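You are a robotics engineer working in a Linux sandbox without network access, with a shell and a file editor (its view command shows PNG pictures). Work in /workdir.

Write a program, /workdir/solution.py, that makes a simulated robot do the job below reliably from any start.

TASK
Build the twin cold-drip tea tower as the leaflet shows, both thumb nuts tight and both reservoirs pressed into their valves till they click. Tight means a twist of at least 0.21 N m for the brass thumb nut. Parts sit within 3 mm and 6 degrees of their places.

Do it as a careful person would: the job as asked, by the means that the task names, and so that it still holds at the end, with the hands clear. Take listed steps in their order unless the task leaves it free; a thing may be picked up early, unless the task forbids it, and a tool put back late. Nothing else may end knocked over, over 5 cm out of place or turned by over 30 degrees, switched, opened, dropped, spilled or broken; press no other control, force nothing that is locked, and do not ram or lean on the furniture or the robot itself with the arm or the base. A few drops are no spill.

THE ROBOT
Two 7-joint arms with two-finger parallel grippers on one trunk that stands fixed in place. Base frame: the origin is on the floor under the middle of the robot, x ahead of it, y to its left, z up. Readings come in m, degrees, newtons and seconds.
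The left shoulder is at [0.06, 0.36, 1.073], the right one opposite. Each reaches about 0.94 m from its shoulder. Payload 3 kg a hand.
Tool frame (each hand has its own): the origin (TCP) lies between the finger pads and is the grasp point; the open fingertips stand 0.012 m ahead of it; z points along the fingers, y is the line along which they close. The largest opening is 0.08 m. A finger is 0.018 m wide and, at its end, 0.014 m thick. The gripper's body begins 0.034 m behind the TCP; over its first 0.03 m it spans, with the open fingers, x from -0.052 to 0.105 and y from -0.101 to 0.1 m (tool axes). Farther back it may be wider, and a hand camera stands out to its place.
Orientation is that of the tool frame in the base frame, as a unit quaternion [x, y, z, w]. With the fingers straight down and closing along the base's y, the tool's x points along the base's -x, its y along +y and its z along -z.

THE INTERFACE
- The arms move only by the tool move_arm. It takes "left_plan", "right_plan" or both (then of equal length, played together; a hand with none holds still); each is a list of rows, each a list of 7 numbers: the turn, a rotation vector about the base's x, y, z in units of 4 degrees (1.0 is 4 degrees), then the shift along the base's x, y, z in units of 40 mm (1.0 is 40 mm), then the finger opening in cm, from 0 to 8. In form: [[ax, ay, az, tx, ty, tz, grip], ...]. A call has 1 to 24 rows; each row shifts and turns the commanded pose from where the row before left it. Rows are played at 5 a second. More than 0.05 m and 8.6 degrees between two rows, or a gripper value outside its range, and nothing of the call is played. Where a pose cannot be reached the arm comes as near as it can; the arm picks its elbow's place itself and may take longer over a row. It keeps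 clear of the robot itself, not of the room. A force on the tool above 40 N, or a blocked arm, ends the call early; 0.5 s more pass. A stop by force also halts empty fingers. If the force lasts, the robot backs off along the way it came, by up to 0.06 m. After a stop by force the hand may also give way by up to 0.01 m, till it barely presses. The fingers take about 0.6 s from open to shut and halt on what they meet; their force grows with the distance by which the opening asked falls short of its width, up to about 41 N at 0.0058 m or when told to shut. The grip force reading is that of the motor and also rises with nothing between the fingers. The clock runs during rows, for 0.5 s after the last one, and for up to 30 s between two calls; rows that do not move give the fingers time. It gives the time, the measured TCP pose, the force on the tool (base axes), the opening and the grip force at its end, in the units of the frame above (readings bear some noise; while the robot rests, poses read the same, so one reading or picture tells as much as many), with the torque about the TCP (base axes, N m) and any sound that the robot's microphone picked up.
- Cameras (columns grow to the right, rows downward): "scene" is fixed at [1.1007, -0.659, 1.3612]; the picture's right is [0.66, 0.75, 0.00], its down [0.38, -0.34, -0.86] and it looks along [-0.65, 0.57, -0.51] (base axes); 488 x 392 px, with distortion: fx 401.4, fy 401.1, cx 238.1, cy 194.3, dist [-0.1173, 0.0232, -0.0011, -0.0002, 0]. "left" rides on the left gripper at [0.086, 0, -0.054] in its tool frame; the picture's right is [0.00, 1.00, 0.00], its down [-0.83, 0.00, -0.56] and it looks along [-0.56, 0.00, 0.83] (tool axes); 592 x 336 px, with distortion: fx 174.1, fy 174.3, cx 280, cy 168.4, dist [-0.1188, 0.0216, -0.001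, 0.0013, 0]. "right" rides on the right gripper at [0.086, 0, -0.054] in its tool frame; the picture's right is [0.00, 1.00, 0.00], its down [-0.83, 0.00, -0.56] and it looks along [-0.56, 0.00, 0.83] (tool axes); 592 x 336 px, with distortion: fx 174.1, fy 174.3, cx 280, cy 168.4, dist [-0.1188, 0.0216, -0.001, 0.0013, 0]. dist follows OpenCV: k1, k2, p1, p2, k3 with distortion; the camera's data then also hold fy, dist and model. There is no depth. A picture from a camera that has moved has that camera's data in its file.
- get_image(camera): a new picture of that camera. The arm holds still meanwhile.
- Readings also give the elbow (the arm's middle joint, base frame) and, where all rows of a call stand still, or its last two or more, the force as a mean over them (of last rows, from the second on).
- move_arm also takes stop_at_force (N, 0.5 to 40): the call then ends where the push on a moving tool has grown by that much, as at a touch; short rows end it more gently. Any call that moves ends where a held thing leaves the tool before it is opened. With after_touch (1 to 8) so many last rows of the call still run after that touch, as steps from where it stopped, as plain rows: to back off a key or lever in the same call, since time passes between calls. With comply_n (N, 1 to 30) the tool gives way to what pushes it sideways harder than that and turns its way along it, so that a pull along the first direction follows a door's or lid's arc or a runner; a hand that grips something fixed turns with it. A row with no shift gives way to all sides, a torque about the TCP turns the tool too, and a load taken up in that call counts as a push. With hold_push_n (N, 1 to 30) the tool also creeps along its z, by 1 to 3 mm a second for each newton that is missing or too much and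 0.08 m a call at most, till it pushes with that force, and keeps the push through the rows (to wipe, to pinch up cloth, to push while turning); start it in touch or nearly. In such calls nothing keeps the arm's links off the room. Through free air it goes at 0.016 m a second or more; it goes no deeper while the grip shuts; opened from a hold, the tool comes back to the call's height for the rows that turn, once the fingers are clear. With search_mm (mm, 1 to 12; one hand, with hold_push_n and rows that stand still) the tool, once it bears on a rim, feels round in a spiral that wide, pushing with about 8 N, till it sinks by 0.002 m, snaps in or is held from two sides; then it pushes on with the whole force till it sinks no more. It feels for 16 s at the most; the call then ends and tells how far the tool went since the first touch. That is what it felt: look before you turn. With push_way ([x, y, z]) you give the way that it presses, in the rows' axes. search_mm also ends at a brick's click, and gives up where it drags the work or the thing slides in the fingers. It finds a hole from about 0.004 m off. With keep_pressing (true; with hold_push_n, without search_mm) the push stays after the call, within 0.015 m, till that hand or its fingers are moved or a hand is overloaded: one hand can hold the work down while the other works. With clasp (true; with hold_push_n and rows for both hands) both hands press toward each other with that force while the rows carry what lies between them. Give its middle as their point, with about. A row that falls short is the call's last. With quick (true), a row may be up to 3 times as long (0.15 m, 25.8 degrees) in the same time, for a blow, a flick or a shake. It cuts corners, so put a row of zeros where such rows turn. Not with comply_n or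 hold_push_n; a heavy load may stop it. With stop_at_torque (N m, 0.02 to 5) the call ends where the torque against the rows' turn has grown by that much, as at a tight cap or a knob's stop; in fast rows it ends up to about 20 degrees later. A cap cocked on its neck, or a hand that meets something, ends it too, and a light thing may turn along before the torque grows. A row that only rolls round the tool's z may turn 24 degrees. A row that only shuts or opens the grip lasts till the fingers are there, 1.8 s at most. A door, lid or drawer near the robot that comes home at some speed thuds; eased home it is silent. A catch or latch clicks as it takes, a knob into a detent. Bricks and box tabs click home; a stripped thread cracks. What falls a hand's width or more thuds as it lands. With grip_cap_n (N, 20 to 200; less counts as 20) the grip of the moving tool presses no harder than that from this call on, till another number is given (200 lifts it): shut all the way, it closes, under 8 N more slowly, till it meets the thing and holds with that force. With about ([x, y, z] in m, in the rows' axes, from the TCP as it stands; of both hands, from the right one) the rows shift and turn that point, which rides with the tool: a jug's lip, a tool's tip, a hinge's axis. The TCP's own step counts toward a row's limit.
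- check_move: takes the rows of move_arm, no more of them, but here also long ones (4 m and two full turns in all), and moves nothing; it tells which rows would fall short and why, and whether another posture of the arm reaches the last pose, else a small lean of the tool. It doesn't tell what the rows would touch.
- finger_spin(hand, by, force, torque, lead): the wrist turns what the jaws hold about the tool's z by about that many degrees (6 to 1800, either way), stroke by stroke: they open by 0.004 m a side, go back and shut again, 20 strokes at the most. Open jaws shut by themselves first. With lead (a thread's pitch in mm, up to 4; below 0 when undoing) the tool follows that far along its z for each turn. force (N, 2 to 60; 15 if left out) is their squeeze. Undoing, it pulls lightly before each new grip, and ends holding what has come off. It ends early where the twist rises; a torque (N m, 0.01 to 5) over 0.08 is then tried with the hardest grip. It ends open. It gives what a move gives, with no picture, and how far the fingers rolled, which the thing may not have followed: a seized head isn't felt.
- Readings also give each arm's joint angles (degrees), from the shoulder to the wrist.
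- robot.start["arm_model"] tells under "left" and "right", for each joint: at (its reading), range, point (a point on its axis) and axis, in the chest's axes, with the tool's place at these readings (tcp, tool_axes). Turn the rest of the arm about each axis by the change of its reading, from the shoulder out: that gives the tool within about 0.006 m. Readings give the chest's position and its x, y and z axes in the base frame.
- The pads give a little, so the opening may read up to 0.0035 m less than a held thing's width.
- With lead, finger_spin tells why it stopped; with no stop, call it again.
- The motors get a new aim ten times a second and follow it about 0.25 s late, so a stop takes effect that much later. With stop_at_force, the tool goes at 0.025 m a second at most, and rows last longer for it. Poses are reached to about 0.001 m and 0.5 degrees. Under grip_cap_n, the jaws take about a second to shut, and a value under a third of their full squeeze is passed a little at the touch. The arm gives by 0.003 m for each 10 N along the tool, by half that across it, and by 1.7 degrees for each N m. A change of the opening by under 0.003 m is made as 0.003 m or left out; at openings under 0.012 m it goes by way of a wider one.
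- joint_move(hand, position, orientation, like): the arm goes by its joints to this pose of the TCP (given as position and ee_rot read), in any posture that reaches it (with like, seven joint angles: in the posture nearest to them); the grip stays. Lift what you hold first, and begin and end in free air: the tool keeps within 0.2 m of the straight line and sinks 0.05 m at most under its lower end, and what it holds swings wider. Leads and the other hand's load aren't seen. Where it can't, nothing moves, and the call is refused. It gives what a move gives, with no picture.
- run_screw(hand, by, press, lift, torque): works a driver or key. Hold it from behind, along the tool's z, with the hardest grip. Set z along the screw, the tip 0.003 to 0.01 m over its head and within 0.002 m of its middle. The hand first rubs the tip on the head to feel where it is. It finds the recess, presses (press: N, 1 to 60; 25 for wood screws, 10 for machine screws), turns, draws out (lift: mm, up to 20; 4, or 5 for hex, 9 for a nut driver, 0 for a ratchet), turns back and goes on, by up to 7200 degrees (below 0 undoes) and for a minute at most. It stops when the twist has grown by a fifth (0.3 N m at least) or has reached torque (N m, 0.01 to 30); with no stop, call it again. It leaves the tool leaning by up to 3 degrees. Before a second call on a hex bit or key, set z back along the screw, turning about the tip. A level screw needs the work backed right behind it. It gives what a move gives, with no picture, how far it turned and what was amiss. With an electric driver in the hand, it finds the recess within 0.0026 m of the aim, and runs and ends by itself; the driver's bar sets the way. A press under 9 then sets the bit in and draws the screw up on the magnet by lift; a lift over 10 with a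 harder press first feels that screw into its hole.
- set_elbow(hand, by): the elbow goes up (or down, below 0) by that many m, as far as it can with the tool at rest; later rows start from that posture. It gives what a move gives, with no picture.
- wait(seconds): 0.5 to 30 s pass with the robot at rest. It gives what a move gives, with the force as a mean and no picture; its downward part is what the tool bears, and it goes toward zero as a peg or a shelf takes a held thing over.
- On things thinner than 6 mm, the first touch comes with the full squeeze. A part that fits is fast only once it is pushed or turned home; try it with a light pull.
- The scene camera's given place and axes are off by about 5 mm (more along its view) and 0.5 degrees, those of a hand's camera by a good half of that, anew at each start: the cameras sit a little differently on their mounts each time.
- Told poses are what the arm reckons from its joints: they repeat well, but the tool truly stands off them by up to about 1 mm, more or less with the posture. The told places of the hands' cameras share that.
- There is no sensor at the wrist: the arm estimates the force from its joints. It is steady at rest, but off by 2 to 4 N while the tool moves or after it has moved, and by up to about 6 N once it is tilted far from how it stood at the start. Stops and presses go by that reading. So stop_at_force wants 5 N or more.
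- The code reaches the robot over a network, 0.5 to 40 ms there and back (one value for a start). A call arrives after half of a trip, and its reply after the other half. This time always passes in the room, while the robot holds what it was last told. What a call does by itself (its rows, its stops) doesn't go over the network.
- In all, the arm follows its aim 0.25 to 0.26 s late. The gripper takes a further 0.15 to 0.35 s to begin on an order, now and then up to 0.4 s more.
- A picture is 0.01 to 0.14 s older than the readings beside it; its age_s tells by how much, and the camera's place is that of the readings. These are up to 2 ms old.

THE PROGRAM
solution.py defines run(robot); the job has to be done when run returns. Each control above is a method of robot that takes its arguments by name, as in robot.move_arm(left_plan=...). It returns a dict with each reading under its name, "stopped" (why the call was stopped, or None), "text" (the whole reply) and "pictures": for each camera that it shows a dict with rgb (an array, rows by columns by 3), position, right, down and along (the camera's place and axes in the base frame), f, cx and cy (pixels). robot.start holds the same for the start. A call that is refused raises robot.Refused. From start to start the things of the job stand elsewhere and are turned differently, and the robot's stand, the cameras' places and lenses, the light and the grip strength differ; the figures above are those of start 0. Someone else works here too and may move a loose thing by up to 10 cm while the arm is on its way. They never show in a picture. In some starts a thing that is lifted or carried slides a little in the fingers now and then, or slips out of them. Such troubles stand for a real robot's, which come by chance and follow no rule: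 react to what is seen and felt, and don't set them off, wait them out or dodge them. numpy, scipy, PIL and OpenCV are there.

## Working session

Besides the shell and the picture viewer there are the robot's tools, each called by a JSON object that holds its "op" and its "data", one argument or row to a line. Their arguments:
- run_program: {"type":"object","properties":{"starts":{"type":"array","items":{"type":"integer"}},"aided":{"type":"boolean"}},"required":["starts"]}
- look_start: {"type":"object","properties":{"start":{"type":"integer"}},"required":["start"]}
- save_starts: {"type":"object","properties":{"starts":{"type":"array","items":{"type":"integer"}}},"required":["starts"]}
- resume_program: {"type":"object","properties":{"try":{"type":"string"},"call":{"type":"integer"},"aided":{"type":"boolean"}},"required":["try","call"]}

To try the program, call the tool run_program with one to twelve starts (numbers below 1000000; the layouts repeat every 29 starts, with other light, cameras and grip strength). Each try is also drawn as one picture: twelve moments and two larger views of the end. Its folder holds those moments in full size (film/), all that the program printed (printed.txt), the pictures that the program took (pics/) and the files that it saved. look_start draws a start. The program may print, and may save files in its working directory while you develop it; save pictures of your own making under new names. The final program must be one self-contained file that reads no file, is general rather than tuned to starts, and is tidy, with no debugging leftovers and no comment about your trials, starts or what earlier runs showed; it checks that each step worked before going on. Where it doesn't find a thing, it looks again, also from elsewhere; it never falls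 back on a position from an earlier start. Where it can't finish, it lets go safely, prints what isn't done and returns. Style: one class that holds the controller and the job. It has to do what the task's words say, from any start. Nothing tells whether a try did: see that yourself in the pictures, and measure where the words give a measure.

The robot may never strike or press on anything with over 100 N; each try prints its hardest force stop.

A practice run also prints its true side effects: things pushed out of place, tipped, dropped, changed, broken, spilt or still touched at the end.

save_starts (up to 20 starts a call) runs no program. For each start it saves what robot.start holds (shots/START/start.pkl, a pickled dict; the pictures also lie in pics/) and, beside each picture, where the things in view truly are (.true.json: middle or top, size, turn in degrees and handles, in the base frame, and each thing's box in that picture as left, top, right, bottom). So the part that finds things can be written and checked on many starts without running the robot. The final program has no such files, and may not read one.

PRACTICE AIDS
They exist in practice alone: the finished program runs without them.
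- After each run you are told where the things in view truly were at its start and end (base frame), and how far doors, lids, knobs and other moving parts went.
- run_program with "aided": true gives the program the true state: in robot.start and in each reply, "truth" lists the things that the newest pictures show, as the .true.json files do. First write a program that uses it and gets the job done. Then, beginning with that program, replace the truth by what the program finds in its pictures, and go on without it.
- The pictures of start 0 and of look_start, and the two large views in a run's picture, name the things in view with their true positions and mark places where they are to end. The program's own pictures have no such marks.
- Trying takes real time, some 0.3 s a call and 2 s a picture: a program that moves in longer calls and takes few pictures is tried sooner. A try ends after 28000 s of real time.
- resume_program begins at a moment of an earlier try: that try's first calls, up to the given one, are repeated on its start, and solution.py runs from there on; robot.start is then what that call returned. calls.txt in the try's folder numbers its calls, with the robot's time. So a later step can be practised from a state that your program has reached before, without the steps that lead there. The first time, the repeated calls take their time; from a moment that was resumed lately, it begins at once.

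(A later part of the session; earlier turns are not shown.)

```bash
cd /workdir && cat src/c_see.py
```

```text
    # ------------------------------------------------------------------ pictures

    def make_view(self, hand, picture, gap):
        """A picture with the pose that the tool had, which the camera's data give without noise."""
        u, _, vt = np.linalg.svd(np.c_[picture["right"], picture["down"], picture["along"]])
        axes = u @ vt @ CAMERA_AXES.T
        view = Record(hand=hand, R=axes, p=np.array(picture["position"]) - axes @ CAMERA_PLACE,
                      image=np.asarray(picture["rgb"], np.float32), shares=None, load=[], dist=picture["dist"],
                      lens=(picture["f"], picture.get("fy", picture["f"]), picture["cx"], picture["cy"]))
        view.free = np.zeros(view.image.shape[:2], np.uint8)
        view.free[3:-3, 3:-3] = 1
        mount = self.arms[hand].mount
        boxes = [((-0.034, 0.034), (y, y + 0.052), (-0.05, -0.033)) for y in (-0.104, -0.052, 0, 0.052)]
        for side in (-1, 1):
            boxes.append(((-0.01, 0.01), side * (gap / 2 + np.array([0, 0.016])), (-0.008, 0.0135)))
            boxes.append(((-0.012, 0.012), side * (gap / 2 + np.array([0.004, 0.029])), (-0.036, -0.006)))
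        for box in boxes:
            corners = np.array(np.meshgrid(*box)).reshape(3, -1).T
            pixels = self.pixels(view, (corners - mount.p) @ mount.R)
            hull = cv2.convexHull(np.round(pixels).astype(np.int32))
            cv2.fillConvexPoly(view.free, hull, 0)
        view.free = cv2.erode(view.free, np.ones((3, 3), np.uint8))
        return view

    def camera(self, view):
        mount = self.arms[view.hand].mount
        return Record(p=view.p + view.R @ mount.p, R=view.R @ mount.R)

    @staticmethod
    def pixels(view, rays):
        """Where points given in the camera's axes lie in the picture."""
        depth = np.maximum(rays[..., 2], np.hypot(rays[..., 0], rays[..., 1]) / 3 + 1e-6)
        x, y = rays[..., 0] / depth, rays[..., 1] / depth
        k1, k2, p1, p2, k3 = view.dist
        r2 = x * x + y * y
        k = 1 + r2 * (k1 + r2 * (k2 + r2 * k3))
        return np.stack([view.lens[0] * (x * k + 2 * p1 * x * y + p2 * (r2 + 2 * x * x)) + view.lens[2],
                         view.lens[1] * (y * k + p1 * (r2 + 2 * y * y) + 2 * p2 * x * y) + view.lens[3]], -1)

    def project(self, view, points):
        camera = self.camera(view)
        return self.pixels(view, (points - camera.p) @ camera.R)

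    @staticmethod
    def sample(image, pixels, how=cv2.INTER_LINEAR):
        return cv2.remap(image, np.atleast_3d(pixels).reshape(len(pixels), -1, 2).astype(np.float32), None, how)

    def colour_shares(self, view):
        """For each named colour, how likely each pixel is to have it."""
        if view.shares is None:
            logs = np.log(cv2.GaussianBlur(view.image, (0, 0), 0.6) + 8)
            features = np.dstack([logs[..., 1], logs[..., 0] - logs[..., 1], logs[..., 2] - logs[..., 1]])
            on_table = self.project(view, np.mgrid[0.27:0.95:0.01, -0.26:0.3:0.01, TABLE:TABLE + 1].T.reshape(-1, 3))
            seen = self.sample(features, on_table)[self.sample(view.free, on_table, cv2.INTER_NEAREST) > 0]
            table = np.median(seen, 0)
            for _ in range(3):
                table = np.median(seen[np.argsort((np.abs(seen - table) / [5, 1, 1.5]).max(1))[:len(seen) // 2]], 0)
            likely = {name: np.exp(-0.5 * (((features - table - np.float32(mean)) / np.float32(spread)) ** 2).sum(2))
                      for name, (mean, spread) in COLOURS.items()}
            total = sum(likely.values()) + 0.02
            view.shares = {name: (value / total).astype(np.float16) for name, value in likely.items()}
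        return view.shares

    # ------------------------------------------------------------------ finding parts

    def candidates(self, model, views, count, solids=(), known=()):
        """The known poses and the places on the table whose colours fit the model best, as (score, pose)."""
        step = 0.002
        grid = np.moveaxis(np.mgrid[0.16:1.02:step, -0.34:0.48:step].astype(np.float32), 0, -1)
        layers = {}
        for probe in model.probes:
            if (probe.colours, probe.z) in layers:
                continue
            points = np.dstack([grid, np.full(grid.shape[:2], model.top + probe.z, np.float32)])
            total, weights = 0.0, 1e-3
            for view in views:
                pixels, eye = self.project(view, points), self.camera(view).p
                share = sum(self.colour_shares(view)[name].astype(np.float32) for name in probe.colours.split())
                steep = (eye[2] - points[..., 2]) / np.linalg.norm(points - eye, axis=2)
                weight = self.sample(view.free, pixels, cv2.INTER_NEAREST) * steep ** 3
                total, weights = total + weight * self.sample(share, pixels), weights + weight
            layers[probe.colours, probe.z] = (total / weights).astype(np.float32)
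        best, best_yaw = np.zeros(grid.shape[:2]), np.zeros(grid.shape[:2])
        for yaw in getattr(model, "yaws", [0]):
            score = 1.0
            for probe in model.probes:
                cells = np.round(probe.points @ placed(UP, yaw).R[:2, :2].T / step).astype(int)
                size = np.abs(cells).max(0)
                kernel = np.zeros(2 * size + 1, np.float32)
                np.add.at(kernel, tuple((cells + size).T), 1 / len(cells))
                share = cv2.filter2D(layers[probe.colours, probe.z], -1, kernel, borderType=cv2.BORDER_CONSTANT)
                score = score * np.clip(share if probe.wanted else 1 - share, 0.02, 1)
            best_yaw[score > best] = yaw
            best = np.maximum(best, score)
        if solids:
            best[distances(np.dstack([grid, np.zeros(best.shape)]), solids).min(2) < 0.004] = 0
        found = [(1.5 * best[np.linalg.norm(grid - pose.p[:2], axis=2) < 0.006].max(initial=0), pose) for pose in known]
        for _ in range(count):
            cell = np.unravel_index(best.argmax(), best.shape)
            pose = placed([*grid[cell], model.top], best_yaw[cell])
            found.append((best[cell], pose))
            half_length, radius = getattr(model, "room", (0.0, 0.03))
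            along, across = np.abs((grid - grid[cell]) @ pose.R[:2, :2]).transpose(2, 0, 1)
            best[np.hypot(np.maximum(along - half_length, 0), across) < radius] = 0
        return found

    # ------------------------------------------------------------------ fitting outlines

    @staticmethod
    def outline_points(outline, eye):
        """Points on an outline as seen from eye, with their tangents, outward normals and element numbers."""
        rows = []
        for number, element in enumerate(outline):
            sight = eye - element.at
            if sight[2] > getattr(element, "steepest", np.inf) * (np.hypot(*sight[:2]) + 1e-6):
                continue
            if element.form == "dots":
                points, along, outward = element.points, element.along, element.outward
            elif element.form == "line":
                span = element.b - element.a
                count = int(np.clip(80 * np.linalg.norm(span) / np.linalg.norm(sight - element.a - span / 2), 4, 70))
                points = element.a + np.outer((np.arange(count) + 0.5) / count, span)
                along, outward = np.tile(span, (count, 1)), np.tile(element.a + element.b, (count, 1))
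            elif element.form == "ring":
                count = int(np.clip(550 * element.r / np.linalg.norm(sight), 10, 120))
                angles = np.arange(count) * 2 * np.pi / count
                outward = np.c_[np.cos(angles), np.sin(angles), 0 * angles]
                near = outward @ sight > element.r
                outward = outward[{"all": near | True, "near": near, "far": ~near,
                                   "top": near | (sight[2] > 0), "bottom": near | (sight[2] < 0)}[element.half]]
                points, along = element.r * outward, np.cross(UP, outward)
            else:
                away = np.hypot(*sight[:2])
                if away < 1.5 * element.r:
                    continue
                count = int(np.clip(87 * (np.arctan2(away, sight[2] - element.height) - np.arctan2(away, sight[2])), 1, 50))
                angles = np.arctan2(sight[1], sight[0]) + np.repeat([-1, 1], count) * np.arccos(element.r / away)
                outward = np.c_[np.cos(angles), np.sin(angles), 0 * angles]
                heights = (np.arange(count) + 0.5) / count * element.height
                points, along = element.r * outward + np.outer(np.tile(heights, 2), UP), np.tile(UP, (2 * count, 1))
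            rows.append(np.c_[points + element.at, along, outward, np.full(len(points), number)])
        rows = np.vstack(rows)
        return rows[:, :3], rows[:, 3:6], rows[:, 6:9], rows[:, 9].astype(int)

    def visible_outline(self, view, outline, pose, solids):
        """The outline's points in the part's frame that this view shows, with their normals in the picture."""
        eye = self.camera(view).p
        local, along, outward, number = self.outline_points(outline, (eye - pose.p) @ pose.R)
        points = local @ pose.R.T + pose.p
        pixels = self.project(view, points)
        normal = (self.project(view, points + 1e-4 * along @ pose.R.T) - pixels)[:, ::-1] * (1, -1)
        normal /= np.linalg.norm(normal, axis=1)[:, None] + 1e-12
        normal *= np.sign(((self.project(view, points + 1e-4 * outward @ pose.R.T) - pixels) * normal).sum(1))[:, None]
        seen = self.sample(view.free, pixels, cv2.INTER_NEAREST)[:, 0] > 0
        rays = points[:, None] + (eye - points)[:, None] * np.linspace(0.03, 0.9, 60)[:, None]
        for columns, margin in ((solids, -0.0015), (view.load, 0.0015)):
            if columns and seen.any():
                seen[seen] = distances(rays[seen], columns, True).min((1, 2)) > margin
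        shade = np.array([element.shade for element in outline])[number]
        return Record(view=view, local=local[seen], normal=normal[seen], number=number[seen], shade=shade[seen])

    def contrast(self, track, pixels, offsets):
        """The colour step across each outline point, moved along its normal by each of the offsets."""
        along = track.normal[:, None, ::-1] * (0.8, -0.8)
        spots = pixels[:, None] + offsets[:, None] * track.normal[:, None]
        step = sum(sign * self.sample(track.view.image, spots - sign * 0.5 * track.normal[:, None] + k * along,
                                      cv2.INTER_CUBIC) for sign in (1, -1) for k in (-1, 0, 1)) / 3
        return np.linalg.norm(step, axis=2) * (track.shade[:, None] * step.sum(2) >= 0)

    def nearest_edges(self, track, pixels, reach):
        """How far along its normal each point's edge lies, in pixels, and how strong that edge is."""
        offsets = np.arange(-reach - 0.5, reach + 0.51, 0.25)
        step = self.contrast(track, pixels, offsets)
        peaks = (step[:, 1:-1] >= step[:, :-2]) & (step[:, 1:-1] > step[:, 2:])
        worth = peaks * np.sqrt(step[:, 1:-1]) * np.exp(-0.5 * (offsets[1:-1] / reach) ** 2)
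        best, rows = worth.argmax(1) + 1, np.arange(len(step))
        a, b, c = (step[rows, best + k] for k in (-1, 0, 1))
        return offsets[best] + np.clip(0.125 * (a - c) / np.minimum(a - 2 * b + c, -1e-6), -0.125, 0.125), b * peaks.any(1)

    def best_shift(self, tracks, pose, search):
        """Of these shifts of the part, the one that lays its outline on the strongest edges."""
        score, turns = np.zeros(len(search)), Rotation.from_rotvec(search[:, 3:]).as_matrix()
        for track in tracks:
            points = np.einsum("hij,pj->phi", turns, track.local @ pose.R.T, optimize=True) + search[:, :3] + pose.p
            pixels = self.project(track.view, points)
            across, down = (self.sample(cv2.Sobel(track.view.image, -1, *order, scale=0.125), pixels)
                            for order in ((1, 0), (0, 1)))
            step = across * np.float32(track.normal[:, :1, None]) + down * np.float32(track.normal[:, 1:, None])
            step = np.linalg.norm(step, axis=2) * (track.shade[:, None] * step.sum(2) <= 0)
            score += (step / (step + 9) * self.sample(track.view.free, pixels, cv2.INTER_NEAREST)).sum(0)
        return search[score.argmax()]

    def fit(self, outline, views, guess, spread, solids=(), search=None, calibrate=None):
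        """Fits an outline to the views. spread is how far the pose may be off the guess (3 shifts, 3 turns).

        search holds shifts to try first. With calibrate (six such spreads) the camera mounts are fitted too.
        The result's quality is the share of the visible outline that lies on an edge; support is its length.
        """
        pose = Record(p=guess.p.copy(), R=guess.R.copy(), quality=0.0, support=0, shown=0,
                      growth=np.zeros(len(outline)))
        hands = sorted({view.hand for view in views}) if calibrate else []
        spreads = np.r_[spread, np.tile(calibrate or [], len(hands))].reshape(-1, 6) * np.repeat([1, np.pi / 180], 3)
        spreads = np.r_[spreads.ravel(), [0.1 if element.form == "dots" else 0.4 for element in outline]]
        state = np.zeros(len(spreads))
        for stage, reach in enumerate((5, 4, 3, 2, 1.5, 1.5) if calibrate else (2.5, 2, 1.5, 1.25, 1.25)):
            if stage in (0, 2):
                tracks = [self.visible_outline(view, outline, pose, solids) for view in views]
                tracks = [track for track in tracks if len(track.local) > 3]
                if not tracks:
                    return pose
            if stage == 0 and search is not None:
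                state[:6] = self.best_shift(tracks, pose, search)
                pose.p, pose.R = pose.p + state[:3], turn(state[3:6]) @ pose.R
            rows, errors, strengths, cells = [], [], [], []
            for number, track in enumerate(tracks):
                view, points = track.view, track.local @ pose.R.T + pose.p
                pixels = self.project(view, points)
                growth = state[-len(outline):][track.number]
                error, strength = self.nearest_edges(track, pixels + growth[:, None] * track.normal, reach)
                slope = ((self.project(view, points[:, None] + 1e-5 * np.eye(3)) - pixels[:, None])
                         * track.normal[:, None]).sum(2) / 1e-5
                blocks = [slope, np.cross(points - pose.p, slope)]
                for hand in hands:
                    blocks += [-(hand == view.hand) * block @ view.R
                               for block in (slope, np.cross(points - self.camera(view).p, slope))]
                rows.append(np.hstack(blocks + [np.eye(len(outline))[track.number]]))
                errors.append(error)
                strengths.append(strength)
                cells.append(pixels // 2 @ (1, 1000) + 1e6 * number)
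            rows, errors, strengths = np.vstack(rows), np.concatenate(errors), np.concatenate(strengths)
            change = np.zeros(len(state))
            for _ in range(4):
                left = errors - rows @ change
                weights = strengths ** 2 / (strengths ** 2 + 80) / (1 + (left / (0.35 * reach)) ** 2) ** 2 / 0.7 ** 2
                information = rows.T @ (weights[:, None] * rows) + np.diag(spreads ** -2.0)
                change = np.linalg.solve(information, rows.T @ (weights * errors) - state / spreads ** 2)
            state += change
            pose.p, pose.R = pose.p + change[:3], turn(change[3:6]) @ pose.R
            for k, hand in enumerate(hands, 1):
                mount = self.arms[hand].mount
                mount.p, mount.R = mount.p + change[6 * k:6 * k + 3], turn(change[6 * k + 3:6 * k + 6]) @ mount.R
        on_edge = (np.abs(left) < 0.5) & (strengths > 5)
        pose.quality, pose.shown = on_edge.mean(), len(on_edge)
        pose.support = len(set(np.concatenate(cells)[on_edge]))
        pose.growth = state[-len(outline):]
        return pose

    def imprint(self, view, outline, pose):
        """The edges that the picture really shows of a part, as an outline by which to know it again."""
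        track = self.visible_outline(view, outline, pose, ())
        points, growth = track.local @ pose.R.T + pose.p, pose.growth[track.number]
        pixels, axes = self.project(view, points), self.camera(view).R[:, :2]
        error, strength = self.nearest_edges(track, pixels + growth[:, None] * track.normal, 1.25)
        outward, along = track.normal @ axes.T, track.normal[:, ::-1] * (1, -1) @ axes.T
        scale = ((self.project(view, points + 1e-5 * outward) - pixels) * track.normal).sum(1) / 1e-5
        points += outward * ((growth + error) / scale)[:, None] - pose.p
        points, along, outward = (rows[strength > 4] @ pose.R for rows in (points, along, outward))
        return [Record(form="dots", at=np.zeros(3), points=points, along=along, outward=outward, shade=0)]
```

```bash
cd /workdir && sed -n 1,300p src/d_job.py
```

```text
    # ------------------------------------------------------------------ surveying

    def sweep(self):
        """Pictures of the whole table from both hands; each new sweep looks from a little elsewhere."""
        for arm in self.arms.values():
            if self.sweeps:
                self.park(arm)
        ahead, apart = ((0.0, 0.165), (0.04, 0.19), (-0.02, 0.15))[self.sweeps % 3]
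        self.sweeps += 1
        views = []
        for x, tilt in ((0.37, 24), (0.44, 0), (0.55, 0), (0.66, 0), (0.77, 0)):
            plans, angles = {}, np.array([0.0, tilt, 0.0])
            for hand, arm in self.arms.items():
                arm.opening, arm.parked = 0.08, False
                place = (x + ahead, apart * arm.side - 0.005, max(1.06, self.travel_height(arm, angles)))
                plans[hand] = self.rows(arm, self.within_reach(arm, place, angles), angles)
            if self.play(plans, 3):
                raise Setback(f"looking round ended early ({self.reading['stopped']})")
            views += [self.look(arm) for arm in self.arms.values()]
        return views

    def calibrate(self, views):
        """Finds the tower's base, and from views all round it, how each camera really sits on its hand."""
        model = KINDS["base"]
        self.tower = self.candidates(KINDS["base"], views, 1)[0][1]
        for hand, arm in self.arms.items():
            own = [view for view in views if view.hand == hand]
            arm.mount = Record(p=CAMERA_PLACE.copy(), R=CAMERA_AXES.copy())
            for yaw, tilt, back in ((45, -15, 0.05), (90, 0, 0.04), (135, 25, -0.09), (180, 0, 0.09)):
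                yaw = -arm.side * yaw
                place = np.r_[self.tower.p[:2], 1.08] - back * placed(UP, yaw).R[:, 0]
                self.travel(arm, place, np.array([yaw, tilt, 0.0]))
                own.append(self.look(arm))
            pose = self.fit(model.outline[:4], own, self.tower, [0.02, 0.02, 0.0005, 0.05, 0.05, 5],
                            search=shifts(0.012, 0.012, 0, 0.002), calibrate=[0.002] * 3 + [0.2] * 3)
            pose = self.fit(model.outline, own, pose, [0.02, 0.02, 0.0007, 0.1, 0.1, 5],
                            calibrate=[0.003] * 3 + [0.35] * 3)
            if pose.quality < 0.55:
                raise Setback("the tower's base was not found")
            self.tower = placed([*pose.p[:2], BASE_TOP], heading(pose))

    def locate(self, kind, views, guess, reach, solids=()):
        """Fits a part that stands or lies near guess."""
        search, spread = shifts(reach, reach, 0, 0.001), [0.01, 0.01, 0.001, 0.1, 0.1, 0.1]
        if kind == "shelf":
            search = np.vstack([shifts(reach, reach, 0, 0.002) + np.eye(6)[2] * (top - guess.p[2])
                                for top in (KINDS[kind].top, TABLE + KINDS[kind].solids[0][2])])
            spread = [0.01, 0.01, 0.01, 0.3, 0.3, 3]
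        elif fallen(guess):
            lever = guess.R[:, 2] * KINDS[kind].solids[-1][2] / 2
            search = shifts(reach, reach, 0, 0.002, np.outer([-5, 0, 5], UP), lever)
            spread = [0.01, 0.01, 0.002, 2, 2, 8]
        return self.fit(outline_of(kind, guess), views, guess, spread, solids, search)

    def nearest_views(self, views, point, count):
        showing = [view for view in views
                   if self.sample(view.free, self.project(view, point[None]), cv2.INTER_NEAREST).all()]
        return sorted(showing, key=lambda view: np.linalg.norm(
            self.camera(view).p - 0.08 * view.R[:, 0] - point))[:count]

    def survey(self):
        """Finds the tower and all parts that are still to be fitted."""
        views = self.sweep()
        if self.leaflet is None:
            self.calibrate(views)
            guess = self.candidates(KINDS["leaflet"], views, 1)[0][1]
            self.leaflet = self.fit(KINDS["leaflet"].outline, views, guess, [0.05, 0.01, 0.001, 0.5, 0.1, 3],
                                    search=shifts(0.02, 0.01, 0, 0.002))
        else:
            self.find_tower(views, [pose for _, pose in self.candidates(KINDS["base"], views, 3)])
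        for view in views:
            self.hide_tower(view)
        for seat in self.seats:
            seat.filled &= not seat.doubted
        known, self.loose = self.loose, []
        for kind in dict.fromkeys(seat.kind for seat in reversed(self.seats) if not seat.filled):
            self.loose += self.find_parts(kind, views, [part.pose for part in known if part.kind == kind])
        for part in self.loose:
            if part.kind in FALLEN and part.quality < PLAIN and known:
                self.find_fallen(part, views)
            part.detours = sum(other.detours for other in known if np.linalg.norm(other.pose.p - part.pose.p) < 0.01)
        for seat in self.seats:
            if seat.doubted:
                self.settle_doubt(seat)
        if self.work_area is None:
            self.work_area = cv2.convexHull(np.float32([part.pose.p[:2] + (x, 0) for part in self.loose for x in (0, 0.2)]))
            self.note_holders()

    def settle_doubt(self, seat):
        """A part that was not seen in its seat counts as fitted unless it clearly shows on the table."""
        weakest = min((part for part in self.loose if part.kind == seat.kind), key=lambda part: part.quality)
        seat.doubted, seat.filled = False, bool(weakest.quality < 0.55)
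        if seat.filled:
            self.loose = [part for part in self.loose if part is not weakest]
        else:
            seat.askew = None

    def hide_tower(self, view):
        """Leaves the parts already on the tower out of a picture."""
        around = np.arange(16) * np.pi / 8
        for seat in (seat for seat in self.seats if seat.filled):
            for x, y, c, s, hx, hy, radius, *heights, _ in self.solids_of(seat.kind, self.seat_pose(seat)):
                rim = np.sign(np.cos(around + 0.1)) * hx + 1j * np.sign(np.sin(around + 0.1)) * hy
                rim = x + 1j * y + (c + 1j * s) * (rim + radius * np.exp(1j * around))
                points = np.vstack([np.c_[rim.real, rim.imag, np.full(16, z)] for z in heights])
                cv2.fillConvexPoly(view.free, cv2.convexHull(np.round(self.project(view, points)).astype(np.int32)), 0)

    def explained(self):
        """The places that the tower, the leaflet and the parts plainly seen take up."""
        return [column(self.tower.p, 1, 0, (0.135, 0.055), heading(self.tower)),
                column(self.leaflet.p + self.leaflet.R[:, 1] * 0.2, 1, 0, (1, 0.2), heading(self.leaflet))
                ] + self.loose_solids(*(part for part in self.loose if part.quality < PLAIN and not fallen(part.pose)))

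    def sighting(self, kind, views, guess, reach):
        """A part fitted near guess; it counts for less where the fingers have sought it in vain."""
        pose = self.locate(kind, self.nearest_views(views, guess.p, 4), guess, reach)
        misses = sum(name == kind and np.linalg.norm(place - pose.p) < 0.01 for name, place in self.misses)
        return Record(kind=kind, pose=settled(pose), quality=pose.quality * 0.75 ** misses, detours=0, weighed=-1)

    def find_parts(self, kind, views, known):
        """As many upright parts of this kind as are still needed: those that fit best in colour and outline."""
        guesses = self.candidates(KINDS[kind], views, 6, self.explained(), [pose for pose in known if not fallen(pose)])
        found, parts = [(colour, self.sighting(kind, views, guess, 0.008)) for colour, guess in guesses], []
        for _, part in sorted(found, key=lambda pair: -pair[0] * pair[1].quality ** 3):
            if all(np.hypot(*(part.pose.p - other.pose.p)[:2]) > 0.015 for other in parts):
                parts.append(part)
        return parts[:sum(seat.kind == kind and not seat.filled for seat in self.seats)]

    def find_fallen(self, part, views):
        """Gives a faintly seen part a new pose where one of its kind is better seen lying on its side."""
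        (lean, height, colours), solids = FALLEN[part.kind], KINDS[part.kind].solids
        radius, top, bottom = max(solids)
        depth, half, beyond = (top + bottom) / 2, max(0.45 * (bottom - top), 0.003), solids[-1][2] * 0.8
        model = Record(top=TABLE + height - depth * np.cos(np.radians(lean)), yaws=range(0, 180, 10), room=(0.0, 0.015),
                       probes=[strip(colours, 0, -half, half, -0.7 * radius, 0.7 * radius),
                               disc(colours, 0, beyond, beyond + 0.003, False)])
        near, right = self.work_area.min((0, 1)) - 1.04
        off_table, found = [column((near, 0), 1, 0, (1, 1)), column((0.5, right), 1, 0, (1, 1))], []
        for colour, middle in self.candidates(model, views, 6, self.explained() + self.holders + off_table):
            for yaw in range(0, 360, 180 if half > 2 * radius else 15):
                guess = placed(middle.p, heading(middle) + yaw, lean)
                guess.p += depth * guess.R[:, 2]
                found.append((colour, self.sighting(part.kind, views, guess, 0.008)))
        best = max(found, key=lambda pair: pair[0] * pair[1].quality ** 3)[1]
        if best.quality > part.quality + 0.12:
            part.pose, part.quality = best.pose, best.quality

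    def note_holders(self):
        """Notes the blocks in which the valves and brew glasses stand, the reservoirs' rings and the shelves' rests."""
        places = {kind: [part.pose.p for part in self.loose if part.kind == kind] for kind in KINDS}
        self.holes = [Record(p=place - KINDS[kind].solids[0][2] * UP, radius=KINDS[kind].solids[1][0])
                      for kind in IN_HOLDERS for place in places[kind]]
        self.holders = [column(place, 0.757, 0.031) for place in places["reservoir"]]
        self.holders += [column(part.pose.p, 0.752, 0, (0.09, 0.05), heading(part.pose))
                         for part in self.loose if part.kind == "shelf" and part.pose.p[2] > 0.761]
        for glass in places["brew glass"]:
            valve = min(places["valve"], key=lambda place: abs(np.hypot(*(place - glass)[:2]) - 0.09))
            yaw = np.degrees(np.arctan2(*(valve - glass)[1::-1]))
            self.holders.append(column((valve + glass) / 2, 0.777, 0, (0.0725, 0.025), yaw))

    # ------------------------------------------------------------------ taking and setting down

    def feel(self, arm, rows, force):
        """Plays the rows under a force guard; tells whether a touch ended them early."""
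        stopped = self.play({arm.hand: rows}, stop_at_force=force)
        if stopped and "force on the tool" not in stopped:
            self.check(arm, stopped)
        return bool(stopped)

    def lower(self, arm, height, step, force=6):
        """Goes straight down (or up) to this height; tells whether a touch ended the move early."""
        return self.feel(arm, self.rows(arm, [*arm.p[:2], height], step=step), force)

    def is_there(self, part, view, solids):
        """False where the picture shows the part's place well, and the part is not in it."""
        pose = self.fit(outline_of(part.kind, part.pose), [view], part.pose, [0.001] * 3 + [0.1, 0.1, 0.3], solids)
        return pose.shown < 25 or pose.quality > 0.3

    def approach(self, plan, solids):
        """Looks at the part from close by and brings the open fingers down around it."""
        arm, part, views = plan.arm, plan.part, []
        yaw, first = plan.take_yaw, heading(part.pose)
        arm.opening = plan.grasp.opening
        position, angles = self.tool_pose(part.kind, part.pose, plan.grasp, yaw, True)
        for lift, reach in ((0.14, 0.01), (0.04, 0.004)):
            place = self.within_reach(arm, position + lift * UP, angles)
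            (self.descend if views else self.travel)(arm, place, angles)
            views.append(self.look(arm))
            pose = self.locate(part.kind, views, part.pose, reach, solids)
            found = Record(kind=part.kind, pose=settled(pose))
            if pose.quality < 0.3 or not self.is_there(found, views[-1], solids):
                self.misses.append((part.kind, part.pose.p))
                raise Setback(f"the {part.kind} is not where it was")
            part.pose = found.pose
            turned = (heading(part.pose) - first + 180) % 360 - 180
            position, angles = self.tool_pose(part.kind, part.pose, plan.grasp, yaw + turned, True)
        self.go(arm, position + 0.03 * UP, angles)
        if self.lower(arm, position[2], 0.005) and arm.p[2] > position[2] + 0.003:
            self.check(arm, f"it met something on its way to the {part.kind}")
        if not self.is_there(part, self.look(arm), solids):
            raise Setback(f"the {part.kind} is not between the fingers")

    def take(self, plan):
        """Grips a loose part and lifts it clear of its place."""
        self.grip(plan, self.tower_solids() + self.loose_solids(plan.part))
        self.lift(plan.arm, 0.035)

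    def grip(self, plan, solids):
        """Closes the fingers on the part and notes how it sits between them."""
        arm, part = plan.arm, plan.part
        self.approach(plan, solids)
        width = self.set_fingers(arm, 0)
        if abs(width - KINDS[part.kind].width) > 0.004:
            self.set_fingers(arm, plan.grasp.opening)
            self.misses.append((part.kind, part.pose.p))
            raise Setback(f"the fingers closed on {width * 1000:.0f} mm instead of a {part.kind}")
        arm.held = self.measure_grip(arm, part, self.look(arm), plan.take_yaw)
        self.loose = [other for other in self.loose if other is not part]

    def measure_grip(self, arm, part, view, yaw):
        """The part's pose in the tool's frame, and its imprint in the hand's camera."""
        axes = placed(UP, arm.angles[0], lean_toward(part.pose, arm.angles[0])).R
        grip = Record(p=(part.pose.p - view.p) @ view.R * (1, 0, 1), R=view.R.T @ axes)
        outline = outline_of(part.kind, part.pose)
        unsteady = part.kind == "shelf" or fallen(part.pose)
        spread = [0.002, 0.002, 0.002, 2, 1, 1] if unsteady else [0.0007, 0.001, 0.0005, 0.2, 0.2, 0.2]
        grip = self.fit(outline, [self.in_tool(view)], grip, spread)
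        return Record(kind=part.kind, part=part, yaw=yaw, grip=grip,
                      imprint=self.imprint(self.in_tool(view), outline, grip))

    def lift(self, arm, height):
        if self.lower(arm, arm.p[2] + height, 0.005, 15):
            raise Setback(f"the {arm.held.kind} is stuck in its place")
        self.check_hold(arm)

    @staticmethod
    def in_tool(view):
        """The same picture, with the tool's frame for the room's."""
        return Record(**{**vars(view), "p": np.zeros(3), "R": np.eye(3), "load": []})

    def check_hold(self, arm):
        if abs(self.reading[arm.hand + "_grip_width"] - KINDS[arm.held.kind].width) > 0.004:
            self.lose(arm)

    def check_grip(self, arm, view):
        """Makes sure that the part is still held, and follows it where it has slid between the fingers."""
        self.check_hold(arm)
        held, views = arm.held, [self.in_tool(view)]
        if held.kind == "shelf":
            held.grip = self.follow_shelf(held.grip, views)
        else:
            still = self.fit(held.imprint, views, held.grip, [1e-4] * 3 + [0.05] * 3)
            slid = self.fit(held.imprint, views, held.grip, [0.005, 0.0002, 0.005, 0.1, 8, 0.1], (),
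                            shifts(0.006, 0, 0.01, 0.001, np.outer(range(-14, 15), (0, 1, 0))))
            doubt = max(1.0, np.linalg.norm(slid.p - held.grip.p) / 0.007)
            if slid.support > 1.15 * doubt * still.support + 3:
                held.grip = slid
        view.load = self.solids_of(held.kind, carried(view, held.grip))

    def follow_shelf(self, grip, views):
        """How a shelf now sits in the fingers: it may have swung about them, or settled square to their pads."""
        outline, spread = KINDS["shelf"].outline, [0.005, 0.002, 0.005, 2, 8, 1]
        squaring = turn(np.cross(grip.R[:, 1], (0, 1, 0)))
        fits = [self.fit(outline, views, grip, [1e-4] * 3 + [0.05] * 3), self.fit(outline, views, grip, spread)]
        for guess in (grip, Record(p=squaring @ grip.p * (1, 0, 1), R=squaring @ grip.R)):
            for middle in range(-24, 25, 12):
                swung = turn([0, np.radians(middle), 0])
                start = Record(p=swung @ guess.p, R=swung @ guess.R)
                search = shifts(0.006, 0, 0.01, 0.002, np.outer(range(-6, 7), (0, 1, 0)), start.p)
                fits.append(self.fit(outline, views, start, spread, (), search))
        return max(fits, key=lambda pose: pose.support * pose.quality ** 2
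                   * np.exp(-Rotation.from_matrix(pose.R @ grip.R.T).magnitude()))

    @staticmethod
    def holding_pose(arm, goal, yaw, lift=0.0):
        """The tool's pose that brings the held part to goal, or lift above it, at about this yaw."""
        grip = arm.held.grip
        level = angles_of(placed(UP, 0, lean_toward(goal, yaw)).R @ grip.R.T, 0)
        angles = np.array([yaw, *level[1:]])
        if arm.held.kind == "shelf" or fallen(goal):
            angles[0] += (heading(goal) + level[0] - yaw + 90) % 180 - 90
        return goal.p + UP * lift - attitude(angles) @ grip.p, angles

    def thread(self, arm, goal, yaw, ledge):
        """Works a shelf past a ledge on both rods by small circles and swings as it sinks."""
        thickness = KINDS["shelf"].solids[0][2]
        above = ledge + thickness + 0.0015 - goal.p[2]
        for radius in (0.0013, 0.0018, 0.001, 0.0024, 0.0015):
            self.feel(arm, self.rows(arm, *self.holding_pose(arm, goal, yaw, above), step=0.002), 12)
            rows = []
            for k in range(1, 25):
                along, aside = radius * (k < 24) * np.array([np.cos(k * np.pi / 4), np.sin(k * np.pi / 4)])
                swing = aside * (8 < k <= 16)
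                pose = placed(goal.p + goal.R @ (along, aside - swing, 0), heading(goal) + np.degrees(swing / ROD_X))
                rows += self.rows(arm, *self.holding_pose(arm, pose, yaw, above - 0.0075 * k / 24))
            self.feel(arm, rows, 11)
            view = self.look(arm)
            self.check_grip(arm, view)
            shelf = carried(view, arm.held.grip)
            if shelf.p[2] - thickness + ROD_X * abs(shelf.R[2, 0]) < ledge - 0.0025:
```

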